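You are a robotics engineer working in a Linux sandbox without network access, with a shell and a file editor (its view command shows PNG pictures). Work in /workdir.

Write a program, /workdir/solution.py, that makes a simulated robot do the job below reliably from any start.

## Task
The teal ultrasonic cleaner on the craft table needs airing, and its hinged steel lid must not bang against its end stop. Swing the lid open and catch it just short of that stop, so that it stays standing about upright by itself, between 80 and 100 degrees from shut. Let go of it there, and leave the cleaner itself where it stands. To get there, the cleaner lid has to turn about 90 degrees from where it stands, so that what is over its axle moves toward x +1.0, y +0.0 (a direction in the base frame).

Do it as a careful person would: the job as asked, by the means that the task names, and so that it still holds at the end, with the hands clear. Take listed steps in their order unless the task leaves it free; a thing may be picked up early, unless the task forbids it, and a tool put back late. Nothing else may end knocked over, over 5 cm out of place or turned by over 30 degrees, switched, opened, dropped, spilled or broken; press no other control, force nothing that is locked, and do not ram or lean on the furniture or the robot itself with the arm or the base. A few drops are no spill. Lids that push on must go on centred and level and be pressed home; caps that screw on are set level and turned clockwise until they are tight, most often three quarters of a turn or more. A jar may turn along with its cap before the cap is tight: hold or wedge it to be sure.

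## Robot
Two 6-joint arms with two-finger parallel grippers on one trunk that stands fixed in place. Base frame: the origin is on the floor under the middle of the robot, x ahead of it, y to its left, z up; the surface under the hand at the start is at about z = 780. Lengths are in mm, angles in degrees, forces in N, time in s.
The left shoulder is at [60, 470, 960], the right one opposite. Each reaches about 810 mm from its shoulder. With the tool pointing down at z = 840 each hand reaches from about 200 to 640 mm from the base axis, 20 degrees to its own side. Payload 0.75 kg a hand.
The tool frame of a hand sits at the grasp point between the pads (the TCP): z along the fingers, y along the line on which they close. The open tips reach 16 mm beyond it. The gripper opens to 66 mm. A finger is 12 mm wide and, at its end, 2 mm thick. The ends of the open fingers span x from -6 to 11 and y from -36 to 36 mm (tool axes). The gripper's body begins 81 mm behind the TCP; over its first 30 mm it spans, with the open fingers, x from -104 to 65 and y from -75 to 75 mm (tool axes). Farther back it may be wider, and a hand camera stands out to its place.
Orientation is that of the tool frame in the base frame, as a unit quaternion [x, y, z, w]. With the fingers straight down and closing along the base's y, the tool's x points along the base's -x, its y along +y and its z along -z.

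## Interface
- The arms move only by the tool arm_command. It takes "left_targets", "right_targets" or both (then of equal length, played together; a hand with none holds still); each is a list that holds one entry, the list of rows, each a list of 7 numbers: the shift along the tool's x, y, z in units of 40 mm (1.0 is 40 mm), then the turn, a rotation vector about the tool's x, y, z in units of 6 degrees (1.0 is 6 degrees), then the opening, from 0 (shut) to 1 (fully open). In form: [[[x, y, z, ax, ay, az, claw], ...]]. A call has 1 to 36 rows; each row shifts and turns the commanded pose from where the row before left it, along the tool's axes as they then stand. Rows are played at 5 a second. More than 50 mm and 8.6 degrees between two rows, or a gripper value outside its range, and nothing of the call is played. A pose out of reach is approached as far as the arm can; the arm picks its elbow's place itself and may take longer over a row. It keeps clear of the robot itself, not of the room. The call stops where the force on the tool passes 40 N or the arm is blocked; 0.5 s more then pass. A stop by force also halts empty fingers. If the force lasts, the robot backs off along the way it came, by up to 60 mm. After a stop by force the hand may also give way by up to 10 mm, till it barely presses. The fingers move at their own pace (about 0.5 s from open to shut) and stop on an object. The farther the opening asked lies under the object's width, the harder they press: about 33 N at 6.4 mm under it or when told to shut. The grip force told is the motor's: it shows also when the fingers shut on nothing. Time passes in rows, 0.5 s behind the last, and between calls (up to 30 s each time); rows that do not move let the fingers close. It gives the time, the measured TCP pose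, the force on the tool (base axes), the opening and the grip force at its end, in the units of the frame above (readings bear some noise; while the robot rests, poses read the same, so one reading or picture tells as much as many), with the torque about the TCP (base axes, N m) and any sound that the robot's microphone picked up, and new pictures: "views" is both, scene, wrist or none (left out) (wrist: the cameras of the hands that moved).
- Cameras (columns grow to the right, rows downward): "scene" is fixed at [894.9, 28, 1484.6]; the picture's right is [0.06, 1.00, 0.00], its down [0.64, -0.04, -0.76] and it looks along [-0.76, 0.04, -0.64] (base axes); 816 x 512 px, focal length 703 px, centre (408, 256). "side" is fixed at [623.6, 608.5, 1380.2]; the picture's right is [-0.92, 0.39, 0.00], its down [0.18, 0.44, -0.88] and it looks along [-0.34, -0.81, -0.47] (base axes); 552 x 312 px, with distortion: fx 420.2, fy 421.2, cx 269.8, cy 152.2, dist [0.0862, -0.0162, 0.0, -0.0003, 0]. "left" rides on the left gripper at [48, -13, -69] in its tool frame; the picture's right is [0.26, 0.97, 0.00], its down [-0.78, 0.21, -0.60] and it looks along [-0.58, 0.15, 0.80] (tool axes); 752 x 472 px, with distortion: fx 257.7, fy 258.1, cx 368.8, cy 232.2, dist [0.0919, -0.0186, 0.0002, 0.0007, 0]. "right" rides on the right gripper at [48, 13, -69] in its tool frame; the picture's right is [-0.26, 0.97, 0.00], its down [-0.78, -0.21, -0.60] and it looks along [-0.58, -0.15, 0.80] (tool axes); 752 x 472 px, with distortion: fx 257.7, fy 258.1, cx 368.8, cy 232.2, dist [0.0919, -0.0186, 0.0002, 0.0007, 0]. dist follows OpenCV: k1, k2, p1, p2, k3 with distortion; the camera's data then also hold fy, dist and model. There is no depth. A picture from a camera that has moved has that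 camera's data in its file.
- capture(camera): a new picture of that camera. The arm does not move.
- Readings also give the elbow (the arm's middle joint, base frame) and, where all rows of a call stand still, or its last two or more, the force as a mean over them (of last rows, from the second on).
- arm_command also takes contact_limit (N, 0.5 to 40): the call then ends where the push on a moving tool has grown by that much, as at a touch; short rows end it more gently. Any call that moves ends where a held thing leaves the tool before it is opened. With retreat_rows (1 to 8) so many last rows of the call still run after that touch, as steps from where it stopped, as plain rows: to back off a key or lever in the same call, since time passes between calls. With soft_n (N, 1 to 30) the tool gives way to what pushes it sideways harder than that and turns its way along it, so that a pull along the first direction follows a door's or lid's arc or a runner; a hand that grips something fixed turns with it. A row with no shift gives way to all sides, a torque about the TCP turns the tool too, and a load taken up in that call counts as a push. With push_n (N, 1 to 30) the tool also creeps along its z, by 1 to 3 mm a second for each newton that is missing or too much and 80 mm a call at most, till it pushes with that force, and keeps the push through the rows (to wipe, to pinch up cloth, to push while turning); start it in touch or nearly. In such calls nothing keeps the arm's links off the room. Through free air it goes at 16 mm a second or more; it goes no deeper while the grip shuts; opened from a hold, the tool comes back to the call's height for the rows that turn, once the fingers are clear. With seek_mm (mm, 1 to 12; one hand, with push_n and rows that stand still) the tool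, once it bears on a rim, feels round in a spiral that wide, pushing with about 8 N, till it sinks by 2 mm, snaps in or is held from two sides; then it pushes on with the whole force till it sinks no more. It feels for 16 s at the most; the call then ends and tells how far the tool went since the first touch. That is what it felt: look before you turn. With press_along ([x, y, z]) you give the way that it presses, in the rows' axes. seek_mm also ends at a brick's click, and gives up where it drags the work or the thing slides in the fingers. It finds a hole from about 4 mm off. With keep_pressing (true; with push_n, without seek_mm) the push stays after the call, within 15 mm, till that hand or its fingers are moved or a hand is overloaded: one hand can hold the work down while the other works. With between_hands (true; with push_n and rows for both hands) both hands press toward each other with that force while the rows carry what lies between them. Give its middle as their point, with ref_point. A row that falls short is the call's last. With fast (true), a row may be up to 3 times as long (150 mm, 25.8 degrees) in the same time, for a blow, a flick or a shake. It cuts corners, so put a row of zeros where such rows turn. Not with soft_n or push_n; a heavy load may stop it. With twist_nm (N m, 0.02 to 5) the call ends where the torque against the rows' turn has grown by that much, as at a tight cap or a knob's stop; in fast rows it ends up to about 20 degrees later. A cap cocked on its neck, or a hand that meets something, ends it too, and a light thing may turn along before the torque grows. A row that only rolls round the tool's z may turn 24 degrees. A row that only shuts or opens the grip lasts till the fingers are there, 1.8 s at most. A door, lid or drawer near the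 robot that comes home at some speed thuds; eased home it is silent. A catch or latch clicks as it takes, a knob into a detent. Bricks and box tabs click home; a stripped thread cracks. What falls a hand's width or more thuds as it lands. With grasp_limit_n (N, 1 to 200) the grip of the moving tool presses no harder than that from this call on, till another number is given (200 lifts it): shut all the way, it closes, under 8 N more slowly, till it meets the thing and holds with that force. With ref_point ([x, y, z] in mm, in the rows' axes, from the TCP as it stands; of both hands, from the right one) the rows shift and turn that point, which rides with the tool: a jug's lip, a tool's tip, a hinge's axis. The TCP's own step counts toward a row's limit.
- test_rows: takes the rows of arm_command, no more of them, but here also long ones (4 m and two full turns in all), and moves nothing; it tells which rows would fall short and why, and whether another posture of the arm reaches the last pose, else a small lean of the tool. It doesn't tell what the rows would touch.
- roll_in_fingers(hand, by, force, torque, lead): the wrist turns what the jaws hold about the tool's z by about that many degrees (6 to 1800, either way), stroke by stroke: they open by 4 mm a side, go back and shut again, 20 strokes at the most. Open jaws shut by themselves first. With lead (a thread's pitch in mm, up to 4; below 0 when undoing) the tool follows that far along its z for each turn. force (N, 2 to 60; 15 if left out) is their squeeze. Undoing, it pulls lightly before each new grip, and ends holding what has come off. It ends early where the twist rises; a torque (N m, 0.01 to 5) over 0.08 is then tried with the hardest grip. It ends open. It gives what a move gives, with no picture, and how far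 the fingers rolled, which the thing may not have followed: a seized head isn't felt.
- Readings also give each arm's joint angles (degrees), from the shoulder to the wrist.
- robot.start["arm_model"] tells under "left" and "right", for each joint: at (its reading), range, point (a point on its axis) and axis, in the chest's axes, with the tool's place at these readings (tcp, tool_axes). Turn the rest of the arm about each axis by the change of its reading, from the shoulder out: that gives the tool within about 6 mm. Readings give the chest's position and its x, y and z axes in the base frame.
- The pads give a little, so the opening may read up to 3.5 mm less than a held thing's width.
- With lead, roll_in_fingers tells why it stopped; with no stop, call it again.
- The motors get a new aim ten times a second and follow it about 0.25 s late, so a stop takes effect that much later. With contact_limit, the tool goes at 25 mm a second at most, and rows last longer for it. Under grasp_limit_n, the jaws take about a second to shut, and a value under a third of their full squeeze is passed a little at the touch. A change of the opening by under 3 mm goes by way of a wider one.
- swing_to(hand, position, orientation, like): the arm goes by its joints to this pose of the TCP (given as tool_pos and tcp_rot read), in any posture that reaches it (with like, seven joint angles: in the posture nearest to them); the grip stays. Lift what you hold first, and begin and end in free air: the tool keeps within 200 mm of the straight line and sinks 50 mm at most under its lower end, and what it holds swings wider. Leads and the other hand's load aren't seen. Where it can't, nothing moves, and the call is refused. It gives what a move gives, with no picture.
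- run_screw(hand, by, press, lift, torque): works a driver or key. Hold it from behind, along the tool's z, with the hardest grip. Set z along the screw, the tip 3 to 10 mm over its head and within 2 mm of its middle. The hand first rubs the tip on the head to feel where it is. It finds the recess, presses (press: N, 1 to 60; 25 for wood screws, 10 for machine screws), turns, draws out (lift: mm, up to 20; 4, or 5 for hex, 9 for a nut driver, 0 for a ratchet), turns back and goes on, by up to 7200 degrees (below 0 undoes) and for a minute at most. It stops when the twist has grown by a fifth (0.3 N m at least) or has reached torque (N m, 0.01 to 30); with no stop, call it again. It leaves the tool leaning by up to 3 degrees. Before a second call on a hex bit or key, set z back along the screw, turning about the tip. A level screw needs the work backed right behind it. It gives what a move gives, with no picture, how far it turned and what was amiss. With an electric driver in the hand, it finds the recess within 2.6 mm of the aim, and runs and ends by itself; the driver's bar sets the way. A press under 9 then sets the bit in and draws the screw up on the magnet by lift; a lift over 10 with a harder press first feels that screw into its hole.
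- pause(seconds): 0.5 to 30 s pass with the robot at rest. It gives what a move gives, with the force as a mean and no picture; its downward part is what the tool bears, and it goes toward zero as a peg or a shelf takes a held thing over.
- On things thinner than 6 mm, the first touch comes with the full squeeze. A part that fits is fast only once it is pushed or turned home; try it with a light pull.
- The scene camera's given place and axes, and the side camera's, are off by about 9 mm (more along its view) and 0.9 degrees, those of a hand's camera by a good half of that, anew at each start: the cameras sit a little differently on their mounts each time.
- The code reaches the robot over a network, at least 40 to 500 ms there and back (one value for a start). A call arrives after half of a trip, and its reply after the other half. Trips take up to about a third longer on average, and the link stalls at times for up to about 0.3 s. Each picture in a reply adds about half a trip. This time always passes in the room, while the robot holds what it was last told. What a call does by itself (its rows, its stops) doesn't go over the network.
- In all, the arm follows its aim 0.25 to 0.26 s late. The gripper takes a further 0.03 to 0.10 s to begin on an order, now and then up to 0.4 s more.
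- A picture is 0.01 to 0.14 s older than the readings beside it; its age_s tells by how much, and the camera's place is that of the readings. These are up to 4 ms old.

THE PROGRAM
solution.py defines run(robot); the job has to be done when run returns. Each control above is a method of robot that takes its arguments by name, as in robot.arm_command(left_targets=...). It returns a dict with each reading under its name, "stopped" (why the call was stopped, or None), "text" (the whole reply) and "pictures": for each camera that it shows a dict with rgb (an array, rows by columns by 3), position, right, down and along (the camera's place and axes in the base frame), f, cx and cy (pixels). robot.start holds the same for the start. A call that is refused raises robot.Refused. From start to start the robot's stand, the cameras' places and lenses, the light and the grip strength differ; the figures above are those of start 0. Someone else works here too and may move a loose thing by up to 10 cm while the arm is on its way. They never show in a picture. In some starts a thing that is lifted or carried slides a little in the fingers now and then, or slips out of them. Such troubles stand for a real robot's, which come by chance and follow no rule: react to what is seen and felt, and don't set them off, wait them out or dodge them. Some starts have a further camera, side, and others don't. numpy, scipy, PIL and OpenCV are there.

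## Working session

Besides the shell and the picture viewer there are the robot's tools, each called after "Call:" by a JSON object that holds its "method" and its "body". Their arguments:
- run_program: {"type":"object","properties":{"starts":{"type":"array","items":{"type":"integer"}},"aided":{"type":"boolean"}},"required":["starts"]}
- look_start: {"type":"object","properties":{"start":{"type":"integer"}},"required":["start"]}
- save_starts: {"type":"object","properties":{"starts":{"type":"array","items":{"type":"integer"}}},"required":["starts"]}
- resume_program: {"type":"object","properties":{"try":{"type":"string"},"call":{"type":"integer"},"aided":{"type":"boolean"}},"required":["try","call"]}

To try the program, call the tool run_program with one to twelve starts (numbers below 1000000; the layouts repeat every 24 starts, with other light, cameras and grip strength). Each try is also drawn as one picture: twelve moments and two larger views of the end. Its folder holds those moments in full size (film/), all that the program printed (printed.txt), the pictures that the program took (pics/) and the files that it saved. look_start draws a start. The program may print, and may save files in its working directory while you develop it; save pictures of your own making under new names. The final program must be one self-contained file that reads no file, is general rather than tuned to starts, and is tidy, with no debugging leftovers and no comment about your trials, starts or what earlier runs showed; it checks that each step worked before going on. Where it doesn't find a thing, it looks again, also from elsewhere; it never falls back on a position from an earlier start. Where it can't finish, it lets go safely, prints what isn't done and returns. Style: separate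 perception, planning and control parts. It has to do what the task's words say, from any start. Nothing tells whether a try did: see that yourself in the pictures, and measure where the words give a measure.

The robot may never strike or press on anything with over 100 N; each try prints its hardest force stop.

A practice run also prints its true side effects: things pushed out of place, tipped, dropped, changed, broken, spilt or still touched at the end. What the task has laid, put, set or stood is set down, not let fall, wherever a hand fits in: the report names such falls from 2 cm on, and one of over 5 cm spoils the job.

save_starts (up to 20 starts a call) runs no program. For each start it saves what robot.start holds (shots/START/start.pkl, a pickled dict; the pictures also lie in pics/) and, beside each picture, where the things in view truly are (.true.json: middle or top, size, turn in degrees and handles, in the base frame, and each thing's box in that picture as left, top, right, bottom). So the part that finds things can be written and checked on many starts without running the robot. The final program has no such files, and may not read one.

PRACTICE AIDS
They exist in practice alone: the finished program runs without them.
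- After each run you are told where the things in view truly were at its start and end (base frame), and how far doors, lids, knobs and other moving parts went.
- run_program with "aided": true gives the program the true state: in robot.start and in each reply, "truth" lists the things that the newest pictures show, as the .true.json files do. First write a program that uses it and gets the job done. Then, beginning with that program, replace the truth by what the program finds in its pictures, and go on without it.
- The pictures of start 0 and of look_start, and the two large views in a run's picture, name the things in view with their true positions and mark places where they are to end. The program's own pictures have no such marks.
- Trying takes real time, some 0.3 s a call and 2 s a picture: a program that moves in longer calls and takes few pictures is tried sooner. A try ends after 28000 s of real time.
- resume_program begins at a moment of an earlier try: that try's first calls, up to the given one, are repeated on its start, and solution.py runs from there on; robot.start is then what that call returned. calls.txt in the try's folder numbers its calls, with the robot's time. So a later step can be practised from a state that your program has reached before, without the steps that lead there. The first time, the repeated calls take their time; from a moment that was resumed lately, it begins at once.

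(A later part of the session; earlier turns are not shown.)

Call:
{"method": "run_program", "body": {"starts": [120,123,144,147,118,2041,2042,30509,30512,471235,471238,900013]}}

```text
start 120: the program ran to its end; ended at 50 s after 27 calls; force stops 0; side effects: none; picture: runs/016_start120/film.png
truly, at the start (base frame, mm): cleaner lid middle [469.0, 50.0, 879.0], turned to -0.0 degrees (shut 0.0, open 105.0); cleaner start key middle [401.0, 0.0, 875.0], slid to -0.0 (shut 0.0, open 2.0); ultrasonic cleaner middle [456.0, 50.0, 827.0], turned -90.0 degrees; blue bead jar lid middle [300.0, -360.0, 837.0], turned -90.0 degrees; blue bead jar middle [300.0, -360.0, 810.0], turned -90.0 degrees; brass bead bangle middle [525.0, -180.0, 783.0], turned -90.0 degrees; bead dish middle [450.0, -320.0, 796.0], turned -90.0 degrees; ultrasonic cleaner cord middle [567.0, -5.0, 800.0]; bead box lid middle [621.0, 223.0, 805.0], turned to -0.0 degrees (shut 0.0, open 170.0); red bead box middle [621.0, 220.0, 792.0], turned -91.0 degrees
truly, at the end (base frame, mm): cleaner lid middle [527.0, 50.0, 935.0], turned to 91.0 degrees (shut 0.0, open 105.0); cleaner start key middle [401.0, 0.0, 875.0], slid to -0.0 (shut 0.0, open 2.0); blue bead jar lid middle [300.0, -360.0, 837.0], turned -90.0 degrees; ultrasonic cleaner middle [456.0, 50.0, 827.0], turned -90.0 degrees; blue bead jar middle [300.0, -360.0, 810.0], turned -90.0 degrees; red bead jar lid middle [320.0, -480.0, 837.0], turned -90.0 degrees; red bead jar middle [320.0, -480.0, 810.0], turned -90.0 degrees; ultrasonic cleaner cord middle [567.0, -5.0, 800.0]; bead dish middle [450.0, -320.0, 796.0], turned -90.0 degrees; ultrasonic cleaner plug middle [650.0, 20.0, 801.0],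 turned -89.0 degrees; brass bead bangle middle [525.0, -180.0, 783.0], turned -90.0 degrees; bead box lid middle [621.0, 223.0, 805.0], turned to -0.0 degrees (shut 0.0, open 170.0); red bead box middle [621.0, 220.0, 792.0], turned -91.0 degrees; teaspoon middle [350.0, -570.0, 787.0], turned 0.0 degrees; rose bead packet middle [490.0, -500.0, 785.0], turned -95.0 degrees
truly, parts that move: cleaner lid turns from 0 (shut) to 105 (open) degrees: -0 at the start, -0 to 91 on the way, 91 at the end; cleaner start key slides from 0 (shut) to 2 (open) mm: -0 at the start, -0 to -0 on the way, -0 at the end; bead box lid turns from 0 (shut) to 170 (open) degrees: -0 at the start, -0 to -0 on the way, -0 at the end; bead scale tare button slides from 0 (shut) to 2 (open) mm: -0 at the start, -0 to -0 on the way, -0 at the end
Done: the lid stands by itself at 91.3 degrees.

start 123: the program ran to its end; ended at 53 s after 31 calls; force stops 0; side effects: none; picture: runs/016_start123/film.png
truly, at the start (base frame, mm): cleaner lid middle [469.0, 50.0, 879.0], turned to -0.0 degrees (shut 0.0, open 105.0); cleaner start key middle [401.0, 0.0, 875.0], slid to -0.0 (shut 0.0, open 2.0); ultrasonic cleaner middle [456.0, 50.0, 827.0], turned -90.0 degrees; blue bead jar lid middle [300.0, -360.0, 837.0], turned -90.0 degrees; brass bead bangle middle [525.0, -180.0, 783.0], turned -90.0 degrees; ultrasonic cleaner cord middle [567.0, -5.0, 800.0]; blue bead jar middle [300.0, -360.0, 810.0], turned -90.0 degrees; bead box lid middle [621.0, 223.0, 805.0], turned to -0.0 degrees (shut 0.0, open 170.0); bead dish middle [450.0, -320.0, 796.0], turned -90.0 degrees; red bead box middle [621.0, 220.0, 792.0], turned -91.0 degrees
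truly, at the end (base frame, mm): cleaner lid middle [524.0, 50.0, 935.0], turned to 88.7 degrees (shut 0.0, open 105.0); cleaner start key middle [401.0, 0.0, 875.0], slid to -0.0 (shut 0.0, open 2.0); ultrasonic cleaner middle [456.0, 50.0, 827.0], turned -90.0 degrees; blue bead jar lid middle [300.0, -360.0, 837.0], turned -90.0 degrees; blue bead jar middle [300.0, -360.0, 810.0], turned -90.0 degrees; red bead jar lid middle [320.0, -480.0, 837.0], turned -90.0 degrees; ultrasonic cleaner cord middle [567.0, -5.0, 800.0]; red bead jar middle [320.0, -480.0, 810.0], turned -90.0 degrees; bead dish middle [450.0, -320.0, 796.0], turned -90.0 degrees; ultrasonic cleaner plug middle [650.0, 20.0, 801.0], turned -89.0 degrees; bead box lid middle [621.0, 223.0, 805.0], turned to -0.0 degrees (shut 0.0, open 170.0); brass bead bangle middle [525.0, -180.0, 783.0], turned -90.0 degrees; red bead box middle [621.0, 220.0, 792.0], turned -91.0 degrees; teaspoon middle [350.0, -570.0, 787.0], turned 0.0 degrees; rose bead packet middle [490.0, -500.0, 785.0], turned -95.0 degrees
truly, parts that move: cleaner lid turns from 0 (shut) to 105 (open) degrees: -0 at the start, -0 to 88.7 on the way, 88.7 at the end; cleaner start key slides from 0 (shut) to 2 (open) mm: -0 at the start, -0 to -0 on the way, -0 at the end; bead box lid turns from 0 (shut) to 170 (open) degrees: -0 at the start, -0 to -0 on the way, -0 at the end; bead scale tare button slides from 0 (shut) to 2 (open) mm: -0 at the start, -0 to -0 on the way, -0 at the end
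Done: the lid stands by itself at 88.3 degrees.

start 144: the program ran to its end; ended at 48 s after 27 calls; force stops 0; side effects: none; picture: runs/016_start144/film.png
truly, at the start (base frame, mm): cleaner lid middle [469.0, 50.0, 879.0], turned to -0.0 degrees (shut 0.0, open 105.0); cleaner start key middle [401.0, 0.0, 875.0], slid to -0.0 (shut 0.0, open 2.0); ultrasonic cleaner middle [456.0, 50.0, 827.0], turned -90.0 degrees; blue bead jar lid middle [300.0, -360.0, 837.0], turned -90.0 degrees; blue bead jar middle [300.0, -360.0, 810.0], turned -90.0 degrees; brass bead bangle middle [525.0, -180.0, 783.0], turned -90.0 degrees; ultrasonic cleaner cord middle [567.0, -5.0, 800.0]; bead dish middle [450.0, -320.0, 796.0], turned -90.0 degrees; bead box lid middle [621.0, 223.0, 805.0], turned to -0.0 degrees (shut 0.0, open 170.0); red bead box middle [621.0, 220.0, 792.0], turned -91.0 degrees
truly, at the end (base frame, mm): cleaner lid middle [524.0, 50.0, 935.0], turned to 88.7 degrees (shut 0.0, open 105.0); cleaner start key middle [401.0, 0.0, 875.0], slid to -0.0 (shut 0.0, open 2.0); ultrasonic cleaner middle [456.0, 50.0, 827.0], turned -90.0 degrees; blue bead jar lid middle [300.0, -360.0, 837.0], turned -90.0 degrees; blue bead jar middle [300.0, -360.0, 810.0], turned -90.0 degrees; red bead jar lid middle [320.0, -480.0, 837.0], turned -90.0 degrees; ultrasonic cleaner cord middle [567.0, -5.0, 800.0]; red bead jar middle [320.0, -480.0, 810.0], turned -90.0 degrees; bead dish middle [450.0, -320.0, 796.0], turned -90.0 degrees; ultrasonic cleaner plug middle [650.0, 20.0, 801.0], turned -89.0 degrees; brass bead bangle middle [525.0, -180.0, 783.0], turned -90.0 degrees; bead box lid middle [621.0, 223.0, 805.0], turned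 to -0.0 degrees (shut 0.0, open 170.0); red bead box middle [621.0, 220.0, 792.0], turned -91.0 degrees; teaspoon middle [350.0, -570.0, 787.0], turned 0.0 degrees; rose bead packet middle [490.0, -500.0, 785.0], turned -95.0 degrees
truly, parts that move: cleaner lid turns from 0 (shut) to 105 (open) degrees: -0 at the start, -0 to 88.7 on the way, 88.7 at the end; cleaner start key slides from 0 (shut) to 2 (open) mm: -0 at the start, -0 to -0 on the way, -0 at the end; bead box lid turns from 0 (shut) to 170 (open) degrees: -0 at the start, -0 to -0 on the way, -0 at the end; bead scale tare button slides from 0 (shut) to 2 (open) mm: -0 at the start, -0 to -0 on the way, -0 at the end
Done: the lid stands by itself at 89.3 degrees.

start 147: the program ran to its end; ended at 47 s after 27 calls; force stops 0; side effects: none; picture: runs/016_start147/film.png
truly, at the start (base frame, mm): cleaner lid middle [469.0, 50.0, 879.0], turned to -0.0 degrees (shut 0.0, open 105.0); cleaner start key middle [401.0, 0.0, 875.0], slid to -0.0 (shut 0.0, open 2.0); ultrasonic cleaner middle [456.0, 50.0, 827.0], turned -90.0 degrees; blue bead jar lid middle [300.0, -360.0, 837.0], turned -90.0 degrees; blue bead jar middle [300.0, -360.0, 810.0], turned -90.0 degrees; brass bead bangle middle [525.0, -180.0, 783.0], turned -90.0 degrees; bead dish middle [450.0, -320.0, 796.0], turned -90.0 degrees; ultrasonic cleaner cord middle [567.0, -5.0, 800.0]; bead box lid middle [621.0, 223.0, 805.0], turned to -0.0 degrees (shut 0.0, open 170.0); red bead box middle [621.0, 220.0, 792.0], turned -91.0 degrees
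truly, at the end (base frame, mm): cleaner lid middle [525.0, 50.0, 935.0], turned to 89.7 degrees (shut 0.0, open 105.0); cleaner start key middle [401.0, 0.0, 875.0], slid to -0.0 (shut 0.0, open 2.0); ultrasonic cleaner middle [455.0, 50.0, 827.0], turned -90.0 degrees; blue bead jar lid middle [300.0, -360.0, 837.0], turned -90.0 degrees; blue bead jar middle [300.0, -360.0, 810.0], turned -90.0 degrees; red bead jar lid middle [320.0, -480.0, 837.0], turned -90.0 degrees; ultrasonic cleaner cord middle [567.0, -5.0, 800.0]; red bead jar middle [320.0, -480.0, 810.0], turned -90.0 degrees; bead dish middle [450.0, -320.0, 796.0], turned -90.0 degrees; ultrasonic cleaner plug middle [650.0, 20.0, 801.0], turned -89.0 degrees; bead box lid middle [621.0, 223.0, 805.0], turned to -0.0 degrees (shut 0.0, open 170.0); brass bead bangle middle [525.0, -180.0, 783.0], turned -90.0 degrees; red bead box middle [621.0, 220.0, 792.0], turned -91.0 degrees; teaspoon middle [350.0, -570.0, 787.0], turned 0.0 degrees; rose bead packet middle [490.0, -500.0, 785.0], turned -95.0 degrees
truly, parts that move: cleaner lid turns from 0 (shut) to 105 (open) degrees: -0 at the start, -0 to 89.7 on the way, 89.7 at the end; cleaner start key slides from 0 (shut) to 2 (open) mm: -0 at the start, -0 to -0 on the way, -0 at the end; bead box lid turns from 0 (shut) to 170 (open) degrees: -0 at the start, -0 to -0 on the way, -0 at the end; bead scale tare button slides from 0 (shut) to 2 (open) mm: -0 at the start, -0 to -0 on the way, -0 at the end
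Done: the lid stands by itself at 89.6 degrees.

start 118: the program ran to its end; ended at 53 s after 29 calls; force stops 0; side effects: none; picture: runs/016_start118/film.png
truly, at the start (base frame, mm): cleaner lid middle [469.0, -50.0, 879.0], turned to -0.0 degrees (shut 0.0, open 105.0); cleaner start key middle [401.0, -100.0, 875.0], slid to -0.0 (shut 0.0, open 2.0); blue bead jar lid middle [300.0, -460.0, 837.0], turned -90.0 degrees; ultrasonic cleaner middle [456.0, -50.0, 827.0], turned -90.0 degrees; brass bead bangle middle [525.0, -280.0, 783.0], turned -90.0 degrees; bead dish middle [450.0, -420.0, 796.0], turned -90.0 degrees; blue bead jar middle [300.0, -460.0, 810.0], turned -90.0 degrees; ultrasonic cleaner cord middle [567.0, -105.0, 800.0]; bead scale tare button middle [604.0, -325.0, 799.0], slid to -0.0 (shut 0.0, open 2.0); red bead jar lid middle [320.0, -580.0, 837.0], turned -90.0 degrees; ultrasonic cleaner plug middle [650.0, -80.0, 801.0], turned -89.0 degrees; resin pendant mould middle [590.0, -460.0, 785.0], turned -82.0 degrees; red bead jar middle [320.0, -580.0, 810.0], turned -90.0 degrees
truly, at the end (base frame, mm): cleaner lid middle [527.0, -50.0, 935.0], turned to 91.4 degrees (shut 0.0, open 105.0); cleaner start key middle [401.0, -100.0, 875.0], slid to -0.0 (shut 0.0, open 2.0); ultrasonic cleaner middle [455.0, -50.0, 827.0], turned -90.0 degrees; ultrasonic cleaner cord middle [567.0, -105.0, 800.0]; ultrasonic cleaner plug middle [650.0, -80.0, 801.0], turned -89.0 degrees; brass bead bangle middle [525.0, -280.0, 783.0], turned -90.0 degrees; bead box lid middle [621.0, 123.0, 805.0], turned to -0.0 degrees (shut 0.0, open 170.0); red bead box middle [621.0, 120.0, 792.0], turned -91.0 degrees
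truly, parts that move: cleaner lid turns from 0 (shut) to 105 (open) degrees: -0 at the start, -0 to 91.4 on the way, 91.4 at the end; cleaner start key slides from 0 (shut) to 2 (open) mm: -0 at the start, -0 to -0 on the way, -0 at the end; bead scale tare button slides from 0 (shut) to 2 (open) mm: -0 at the start, -0 to -0 on the way, -0 at the end; bead box lid turns from 0 (shut) to 170 (open) degrees: -0 at the start, -0 to -0 on the way, -0 at the end
Done: the lid stands by itself at 92.3 degrees.

start 2041: the program ran to its end; ended at 49 s after 26 calls; force stops 0; side effects: none; picture: runs/016_start2041/film.png
truly, at the start (base frame, mm): cleaner lid middle [469.0, 0.0, 879.0], turned to -0.0 degrees (shut 0.0, open 105.0); cleaner start key middle [401.0, -50.0, 875.0], slid to -0.0 (shut 0.0, open 2.0); ultrasonic cleaner middle [456.0, 0.0, 827.0], turned -90.0 degrees; blue bead jar lid middle [300.0, -410.0, 837.0], turned -90.0 degrees; blue bead jar middle [300.0, -410.0, 810.0], turned -90.0 degrees; brass bead bangle middle [525.0, -230.0, 783.0], turned -90.0 degrees; bead dish middle [450.0, -370.0, 796.0], turned -90.0 degrees; ultrasonic cleaner cord middle [567.0, -55.0, 800.0]
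truly, at the end (base frame, mm): cleaner lid middle [529.0, 0.0, 935.0], turned to 93.5 degrees (shut 0.0, open 105.0); cleaner start key middle [401.0, -50.0, 875.0], slid to -0.0 (shut 0.0, open 2.0); ultrasonic cleaner middle [456.0, 0.0, 827.0], turned -90.0 degrees; blue bead jar lid middle [300.0, -410.0, 837.0], turned -90.0 degrees; blue bead jar middle [300.0, -410.0, 810.0], turned -90.0 degrees; ultrasonic cleaner cord middle [567.0, -55.0, 800.0]; red bead jar lid middle [320.0, -530.0, 837.0], turned -90.0 degrees; bead dish middle [450.0, -370.0, 796.0], turned -90.0 degrees; red bead jar middle [320.0, -530.0, 810.0], turned -90.0 degrees; ultrasonic cleaner plug middle [650.0, -30.0, 801.0], turned -89.0 degrees; brass bead bangle middle [525.0, -230.0, 783.0], turned -90.0 degrees; bead box lid middle [621.0, 173.0, 805.0], turned to -0.0 degrees (shut 0.0, open 170.0); red bead box middle [621.0, 170.0, 792.0], turned -91.0 degrees
truly, parts that move: cleaner lid turns from 0 (shut) to 105 (open) degrees: -0 at the start, -0 to 93.5 on the way, 93.5 at the end; cleaner start key slides from 0 (shut) to 2 (open) mm: -0 at the start, -0 to -0 on the way, -0 at the end; bead box lid turns from 0 (shut) to 170 (open) degrees: -0 at the start, -0 to -0 on the way, -0 at the end; bead scale tare button slides from 0 (shut) to 2 (open) mm: -0 at the start, -0 to -0 on the way, -0 at the end
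Done: the lid stands by itself at 94.0 degrees.

start 2042: the program ran to its end; ended at 47 s after 27 calls; force stops 0; side effects: none; picture: runs/016_start2042/film.png
truly, at the start (base frame, mm): cleaner lid middle [469.0, -50.0, 879.0], turned to -0.0 degrees (shut 0.0, open 105.0); cleaner start key middle [401.0, -100.0, 875.0], slid to -0.0 (shut 0.0, open 2.0); ultrasonic cleaner middle [456.0, -50.0, 827.0], turned -90.0 degrees; ultrasonic cleaner cord middle [567.0, -105.0, 800.0]; brass bead bangle middle [525.0, -280.0, 783.0], turned -90.0 degrees; blue bead jar lid middle [300.0, -460.0, 837.0], turned -90.0 degrees; blue bead jar middle [300.0, -460.0, 810.0], turned -90.0 degrees; bead dish middle [450.0, -420.0, 796.0], turned -90.0 degrees; bead scale tare button middle [604.0, -325.0, 799.0], slid to -0.0 (shut 0.0, open 2.0); ultrasonic cleaner plug middle [650.0, -80.0, 801.0], turned -89.0 degrees
truly, at the end (base frame, mm): cleaner lid middle [526.0, -49.0, 935.0], turned to 90.8 degrees (shut 0.0, open 105.0); cleaner start key middle [401.0, -100.0, 875.0], slid to -0.0 (shut 0.0, open 2.0); ultrasonic cleaner middle [455.0, -50.0, 827.0], turned -90.0 degrees; ultrasonic cleaner cord middle [567.0, -104.0, 800.0]; ultrasonic cleaner plug middle [650.0, -80.0, 801.0], turned -89.0 degrees; brass bead bangle middle [525.0, -280.0, 783.0], turned -90.0 degrees; bead box lid middle [621.0, 123.0, 805.0], turned to -0.0 degrees (shut 0.0, open 170.0); red bead box middle [621.0, 120.0, 792.0], turned -91.0 degrees
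truly, parts that move: cleaner lid turns from 0 (shut) to 105 (open) degrees: -0 at the start, -0 to 90.8 on the way, 90.8 at the end; cleaner start key slides from 0 (shut) to 2 (open) mm: -0 at the start, -0 to -0 on the way, -0 at the end; bead scale tare button slides from 0 (shut) to 2 (open) mm: -0 at the start, -0 to -0 on the way, -0 at the end; bead box lid turns from 0 (shut) to 170 (open) degrees: -0 at the start, -0 to -0 on the way, -0 at the end
Done: the lid stands by itself at 90.8 degrees.

start 30509: the program ran to its end; ended at 51 s after 29 calls; force stops 0; side effects: none; picture: runs/016_start30509/film.png
truly, at the start (base frame, mm): cleaner lid middle [469.0, -50.0, 879.0], turned to -0.0 degrees (shut 0.0, open 105.0); cleaner start key middle [401.0, -100.0, 875.0], slid to -0.0 (shut 0.0, open 2.0); ultrasonic cleaner middle [456.0, -50.0, 827.0], turned -90.0 degrees; ultrasonic cleaner cord middle [567.0, -105.0, 800.0]; blue bead jar lid middle [300.0, -460.0, 837.0], turned -90.0 degrees; brass bead bangle middle [525.0, -280.0, 783.0], turned -90.0 degrees; blue bead jar middle [300.0, -460.0, 810.0], turned -90.0 degrees; bead box lid middle [621.0, 123.0, 805.0], turned to -0.0 degrees (shut 0.0, open 170.0)
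truly, at the end (base frame, mm): cleaner lid middle [526.0, -50.0, 935.0], turned to 90.7 degrees (shut 0.0, open 105.0); cleaner start key middle [401.0, -100.0, 875.0], slid to -0.0 (shut 0.0, open 2.0); ultrasonic cleaner middle [456.0, -50.0, 827.0], turned -90.0 degrees; ultrasonic cleaner cord middle [567.0, -105.0, 800.0]; ultrasonic cleaner plug middle [650.0, -80.0, 801.0], turned -89.0 degrees; brass bead bangle middle [525.0, -280.0, 783.0], turned -90.0 degrees; bead box lid middle [621.0, 123.0, 805.0], turned to -0.0 degrees (shut 0.0, open 170.0); red bead box middle [621.0, 120.0, 792.0], turned -91.0 degrees
truly, parts that move: cleaner lid turns from 0 (shut) to 105 (open) degrees: -0 at the start, -0 to 90.7 on the way, 90.7 at the end; cleaner start key slides from 0 (shut) to 2 (open) mm: -0 at the start, -0 to -0 on the way, -0 at the end; bead box lid turns from 0 (shut) to 170 (open) degrees: -0 at the start, -0 to -0 on the way, -0 at the end; bead scale tare button slides from 0 (shut) to 2 (open) mm: -0 at the start, -0 to -0 on the way, -0 at the end
Done: the lid stands by itself at 90.1 degrees.

start 30512: the program ran to its end; ended at 45 s after 26 calls; force stops 0; side effects: none; picture: runs/016_start30512/film.png
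truly, at the start (base frame, mm): cleaner lid middle [469.0, 0.0, 879.0], turned to -0.0 degrees (shut 0.0, open 105.0); cleaner start key middle [401.0, -50.0, 875.0], slid to -0.0 (shut 0.0, open 2.0); ultrasonic cleaner middle [456.0, 0.0, 827.0], turned -90.0 degrees; blue bead jar lid middle [300.0, -410.0, 837.0], turned -90.0 degrees; blue bead jar middle [300.0, -410.0, 810.0], turned -90.0 degrees; brass bead bangle middle [525.0, -230.0, 783.0], turned -90.0 degrees; ultrasonic cleaner cord middle [567.0, -55.0, 800.0]; bead dish middle [450.0, -370.0, 796.0], turned -90.0 degrees
truly, at the end (base frame, mm): cleaner lid middle [526.0, 0.0, 935.0], turned to 90.9 degrees (shut 0.0, open 105.0); cleaner start key middle [401.0, -50.0, 875.0], slid to -0.0 (shut 0.0, open 2.0); ultrasonic cleaner middle [455.0, 0.0, 827.0], turned -90.0 degrees; ultrasonic cleaner cord middle [567.0, -55.0, 800.0]; brass bead bangle middle [525.0, -230.0, 783.0], turned -90.0 degrees; ultrasonic cleaner plug middle [650.0, -30.0, 801.0], turned -89.0 degrees; bead box lid middle [621.0, 173.0, 805.0], turned to -0.0 degrees (shut 0.0, open 170.0); red bead box middle [621.0, 170.0, 792.0], turned -91.0 degrees
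truly, parts that move: cleaner lid turns from 0 (shut) to 105 (open) degrees: -0 at the start, -0 to 90.9 on the way, 90.9 at the end; cleaner start key slides from 0 (shut) to 2 (open) mm: -0 at the start, -0 to -0 on the way, -0 at the end; bead box lid turns from 0 (shut) to 170 (open) degrees: -0 at the start, -0 to -0 on the way, -0 at the end; bead scale tare button slides from 0 (shut) to 2 (open) mm: -0 at the start, -0 to -0 on the way, -0 at the end
Done: the lid stands by itself at 91.0 degrees.

start 471235: the program ran to its end; ended at 53 s after 27 calls; force stops 0; side effects: none; picture: runs/016_start471235/film.png
truly, at the start (base frame, mm): cleaner lid middle [469.0, -50.0, 879.0], turned to -0.0 degrees (shut 0.0, open 105.0); cleaner start key middle [401.0, -100.0, 875.0], slid to -0.0 (shut 0.0, open 2.0); ultrasonic cleaner middle [456.0, -50.0, 827.0], turned -90.0 degrees; blue bead jar lid middle [300.0, -460.0, 837.0], turned -90.0 degrees; brass bead bangle middle [525.0, -280.0, 783.0], turned -90.0 degrees; bead dish middle [450.0, -420.0, 796.0], turned -90.0 degrees; blue bead jar middle [300.0, -460.0, 810.0], turned -90.0 degrees; ultrasonic cleaner cord middle [567.0, -105.0, 800.0]; bead scale tare button middle [604.0, -325.0, 799.0], slid to -0.0 (shut 0.0, open 2.0); red bead jar lid middle [320.0, -580.0, 837.0], turned -90.0 degrees; ultrasonic cleaner plug middle [650.0, -80.0, 801.0], turned -89.0 degrees; red bead jar middle [320.0, -580.0, 810.0], turned -90.0 degrees; bead box lid middle [621.0, 123.0, 805.0], turned to -0.0 degrees (shut 0.0, open 170.0); resin pendant mould middle [590.0, -460.0, 785.0], turned -82.0 degrees
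truly, at the end (base frame, mm): cleaner lid middle [526.0, -50.0, 935.0], turned to 90.5 degrees (shut 0.0, open 105.0); cleaner start key middle [401.0, -100.0, 875.0], slid to -0.0 (shut 0.0, open 2.0); ultrasonic cleaner middle [456.0, -50.0, 827.0], turned -90.0 degrees; ultrasonic cleaner cord middle [567.0, -105.0, 800.0]; ultrasonic cleaner plug middle [650.0, -80.0, 801.0], turned -89.0 degrees; brass bead bangle middle [525.0, -280.0, 783.0], turned -90.0 degrees; bead box lid middle [621.0, 123.0, 805.0], turned to -0.0 degrees (shut 0.0, open 170.0); red bead box middle [621.0, 120.0, 792.0], turned -91.0 degrees
truly, parts that move: cleaner lid turns from 0 (shut) to 105 (open) degrees: -0 at the start, -0 to 90.5 on the way, 90.5 at the end; cleaner start key slides from 0 (shut) to 2 (open) mm: -0 at the start, -0 to -0 on the way, -0 at the end; bead scale tare button slides from 0 (shut) to 2 (open) mm: -0 at the start, -0 to -0 on the way, -0 at the end; bead box lid turns from 0 (shut) to 170 (open) degrees: -0 at the start, -0 to -0 on the way, -0 at the end
Done: the lid stands by itself at 90.7 degrees.

start 471238: the program ran to its end; ended at 48 s after 27 calls; force stops 0; side effects: none; picture: runs/016_start471238/film.png
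truly, at the start (base frame, mm): cleaner lid middle [469.0, -50.0, 879.0], turned to -0.0 degrees (shut 0.0, open 105.0); cleaner start key middle [401.0, -100.0, 875.0], slid to -0.0 (shut 0.0, open 2.0); ultrasonic cleaner middle [456.0, -50.0, 827.0], turned -90.0 degrees; blue bead jar lid middle [300.0, -460.0, 837.0], turned -90.0 degrees; brass bead bangle middle [525.0, -280.0, 783.0], turned -90.0 degrees; ultrasonic cleaner cord middle [567.0, -105.0, 800.0]; blue bead jar middle [300.0, -460.0, 810.0], turned -90.0 degrees; bead dish middle [450.0, -420.0, 796.0], turned -90.0 degrees; bead scale tare button middle [604.0, -325.0, 799.0], slid to -0.0 (shut 0.0, open 2.0); ultrasonic cleaner plug middle [650.0, -80.0, 801.0], turned -89.0 degrees
truly, at the end (base frame, mm): cleaner lid middle [525.0, -50.0, 935.0], turned to 89.6 degrees (shut 0.0, open 105.0); cleaner start key middle [401.0, -100.0, 875.0], slid to -0.0 (shut 0.0, open 2.0); ultrasonic cleaner middle [456.0, -50.0, 827.0], turned -90.0 degrees; ultrasonic cleaner cord middle [567.0, -105.0, 800.0]; ultrasonic cleaner plug middle [650.0, -80.0, 801.0], turned -89.0 degrees; brass bead bangle middle [525.0, -280.0, 783.0], turned -90.0 degrees; bead box lid middle [621.0, 123.0, 805.0], turned to -0.0 degrees (shut 0.0, open 170.0); red bead box middle [621.0, 120.0, 792.0], turned -91.0 degrees
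truly, parts that move: cleaner lid turns from 0 (shut) to 105 (open) degrees: -0 at the start, -0 to 89.6 on the way, 89.6 at the end; cleaner start key slides from 0 (shut) to 2 (open) mm: -0 at the start, -0 to -0 on the way, -0 at the end; bead scale tare button slides from 0 (shut) to 2 (open) mm: -0 at the start, -0 to -0 on the way, -0 at the end; bead box lid turns from 0 (shut) to 170 (open) degrees: -0 at the start, -0 to -0 on the way, -0 at the end
Done: the lid stands by itself at 90.2 degrees.

start 900013: the program ran to its end; ended at 47 s after 27 calls; force stops 0; side effects: none; picture: runs/016_start900013/film.png
truly, at the start (base frame, mm): cleaner lid middle [469.0, -50.0, 879.0], turned to -0.0 degrees (shut 0.0, open 105.0); cleaner start key middle [401.0, -100.0, 875.0], slid to -0.0 (shut 0.0, open 2.0); ultrasonic cleaner middle [456.0, -50.0, 827.0], turned -90.0 degrees; blue bead jar lid middle [300.0, -460.0, 837.0], turned -90.0 degrees; brass bead bangle middle [525.0, -280.0, 783.0], turned -90.0 degrees; blue bead jar middle [300.0, -460.0, 810.0], turned -90.0 degrees; ultrasonic cleaner cord middle [567.0, -105.0, 800.0]; bead dish middle [450.0, -420.0, 796.0], turned -90.0 degrees; bead scale tare button middle [604.0, -325.0, 799.0], slid to -0.0 (shut 0.0, open 2.0)
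truly, at the end (base frame, mm): cleaner lid middle [524.0, -50.0, 935.0], turned to 89.0 degrees (shut 0.0, open 105.0); cleaner start key middle [401.0, -100.0, 875.0], slid to -0.0 (shut 0.0, open 2.0); ultrasonic cleaner middle [455.0, -50.0, 827.0], turned -90.0 degrees; ultrasonic cleaner cord middle [567.0, -105.0, 800.0]; ultrasonic cleaner plug middle [650.0, -80.0, 801.0], turned -89.0 degrees; brass bead bangle middle [525.0, -280.0, 783.0], turned -90.0 degrees; bead box lid middle [621.0, 123.0, 805.0], turned to -0.0 degrees (shut 0.0, open 170.0); red bead box middle [621.0, 120.0, 792.0], turned -91.0 degrees
truly, parts that move: cleaner lid turns from 0 (shut) to 105 (open) degrees: -0 at the start, -0 to 89 on the way, 89 at the end; cleaner start key slides from 0 (shut) to 2 (open) mm: -0 at the start, -0 to -0 on the way, -0 at the end; bead scale tare button slides from 0 (shut) to 2 (open) mm: -0 at the start, -0 to -0 on the way, -0 at the end; bead box lid turns from 0 (shut) to 170 (open) degrees: -0 at the start, -0 to -0 on the way, -0 at the end
Done: the lid stands by itself at 89.6 degrees.
```

```bash
cd /workdir && cmp solution.py dev/final_v2.py && echo same && grep -n -E "^(import|from) " solution.py && grep -c -i -E "truth|pickle|open\(|debug|trial" solution.py; cat runs/016_*/printed.txt | sort | cut -c1-36 | uniq -c
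```

```text
same
10:from dataclasses import dataclass
12:import cv2
13:import numpy as np
14:from numpy.linalg import inv, norm
15:from scipy.spatial.transform import Rotation
0
      1 Done: the lid stands by itself at 88
      3 Done: the lid stands by itself at 89
      4 Done: the lid stands by itself at 90
      2 Done: the lid stands by itself at 91
      1 Done: the lid stands by itself at 92
      1 Done: the lid stands by itself at 94
```

View /workdir/runs/016_start2041/film.png

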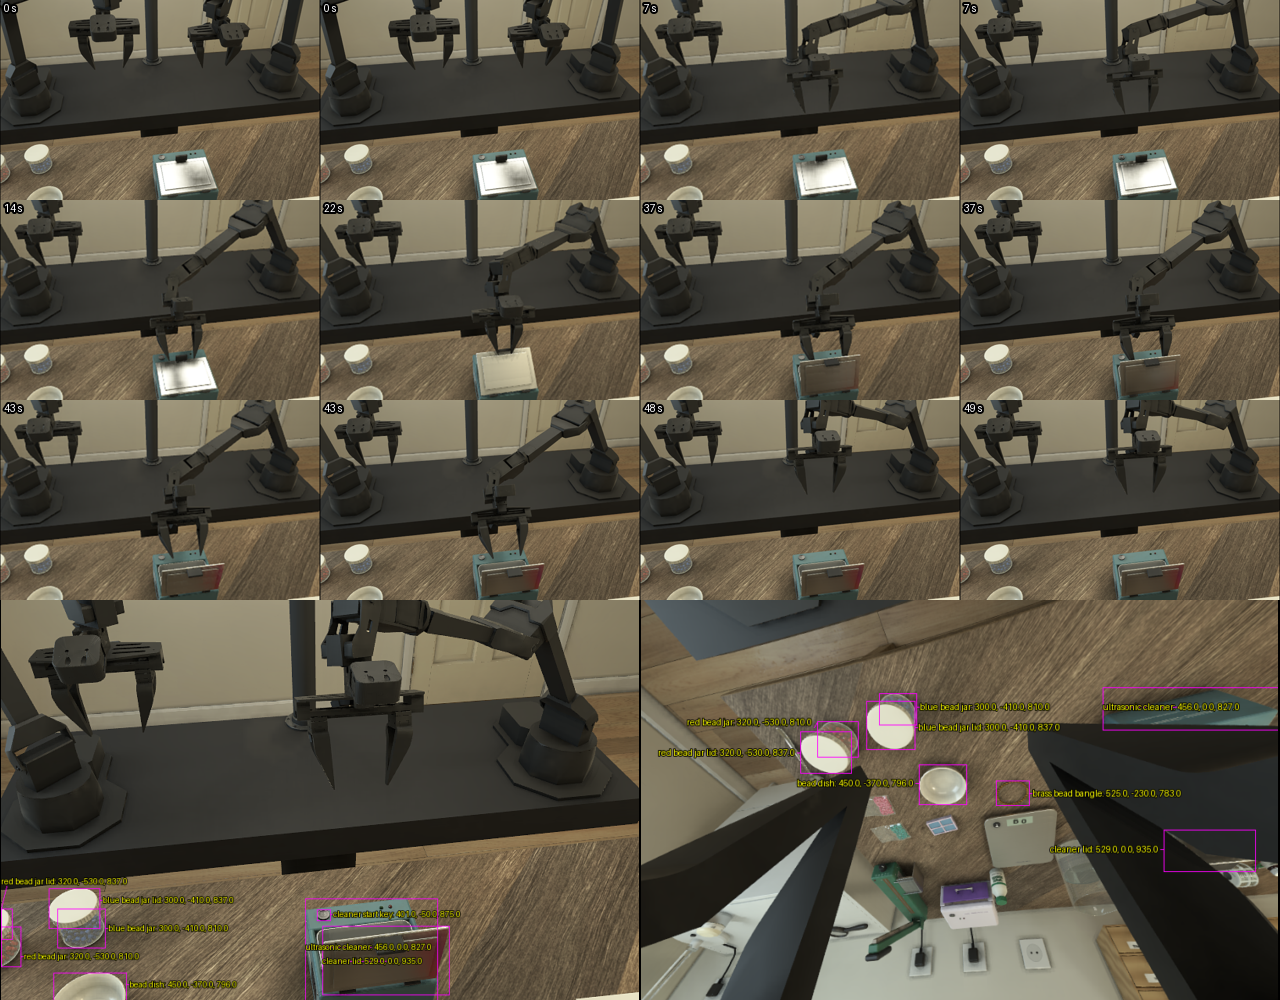

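```bash
cd /workdir && cmp solution.py dev/final_v2.py && echo identical && python3 -m py_compile solution.py && echo compiles && wc -l solution.py && (grep -nE "truth|pickle|open\(|imwrite|\.save\(" solution.py || echo "no file access or truth use")
```

```text
identical
compiles
862 solution.py
no file access or truth use
```

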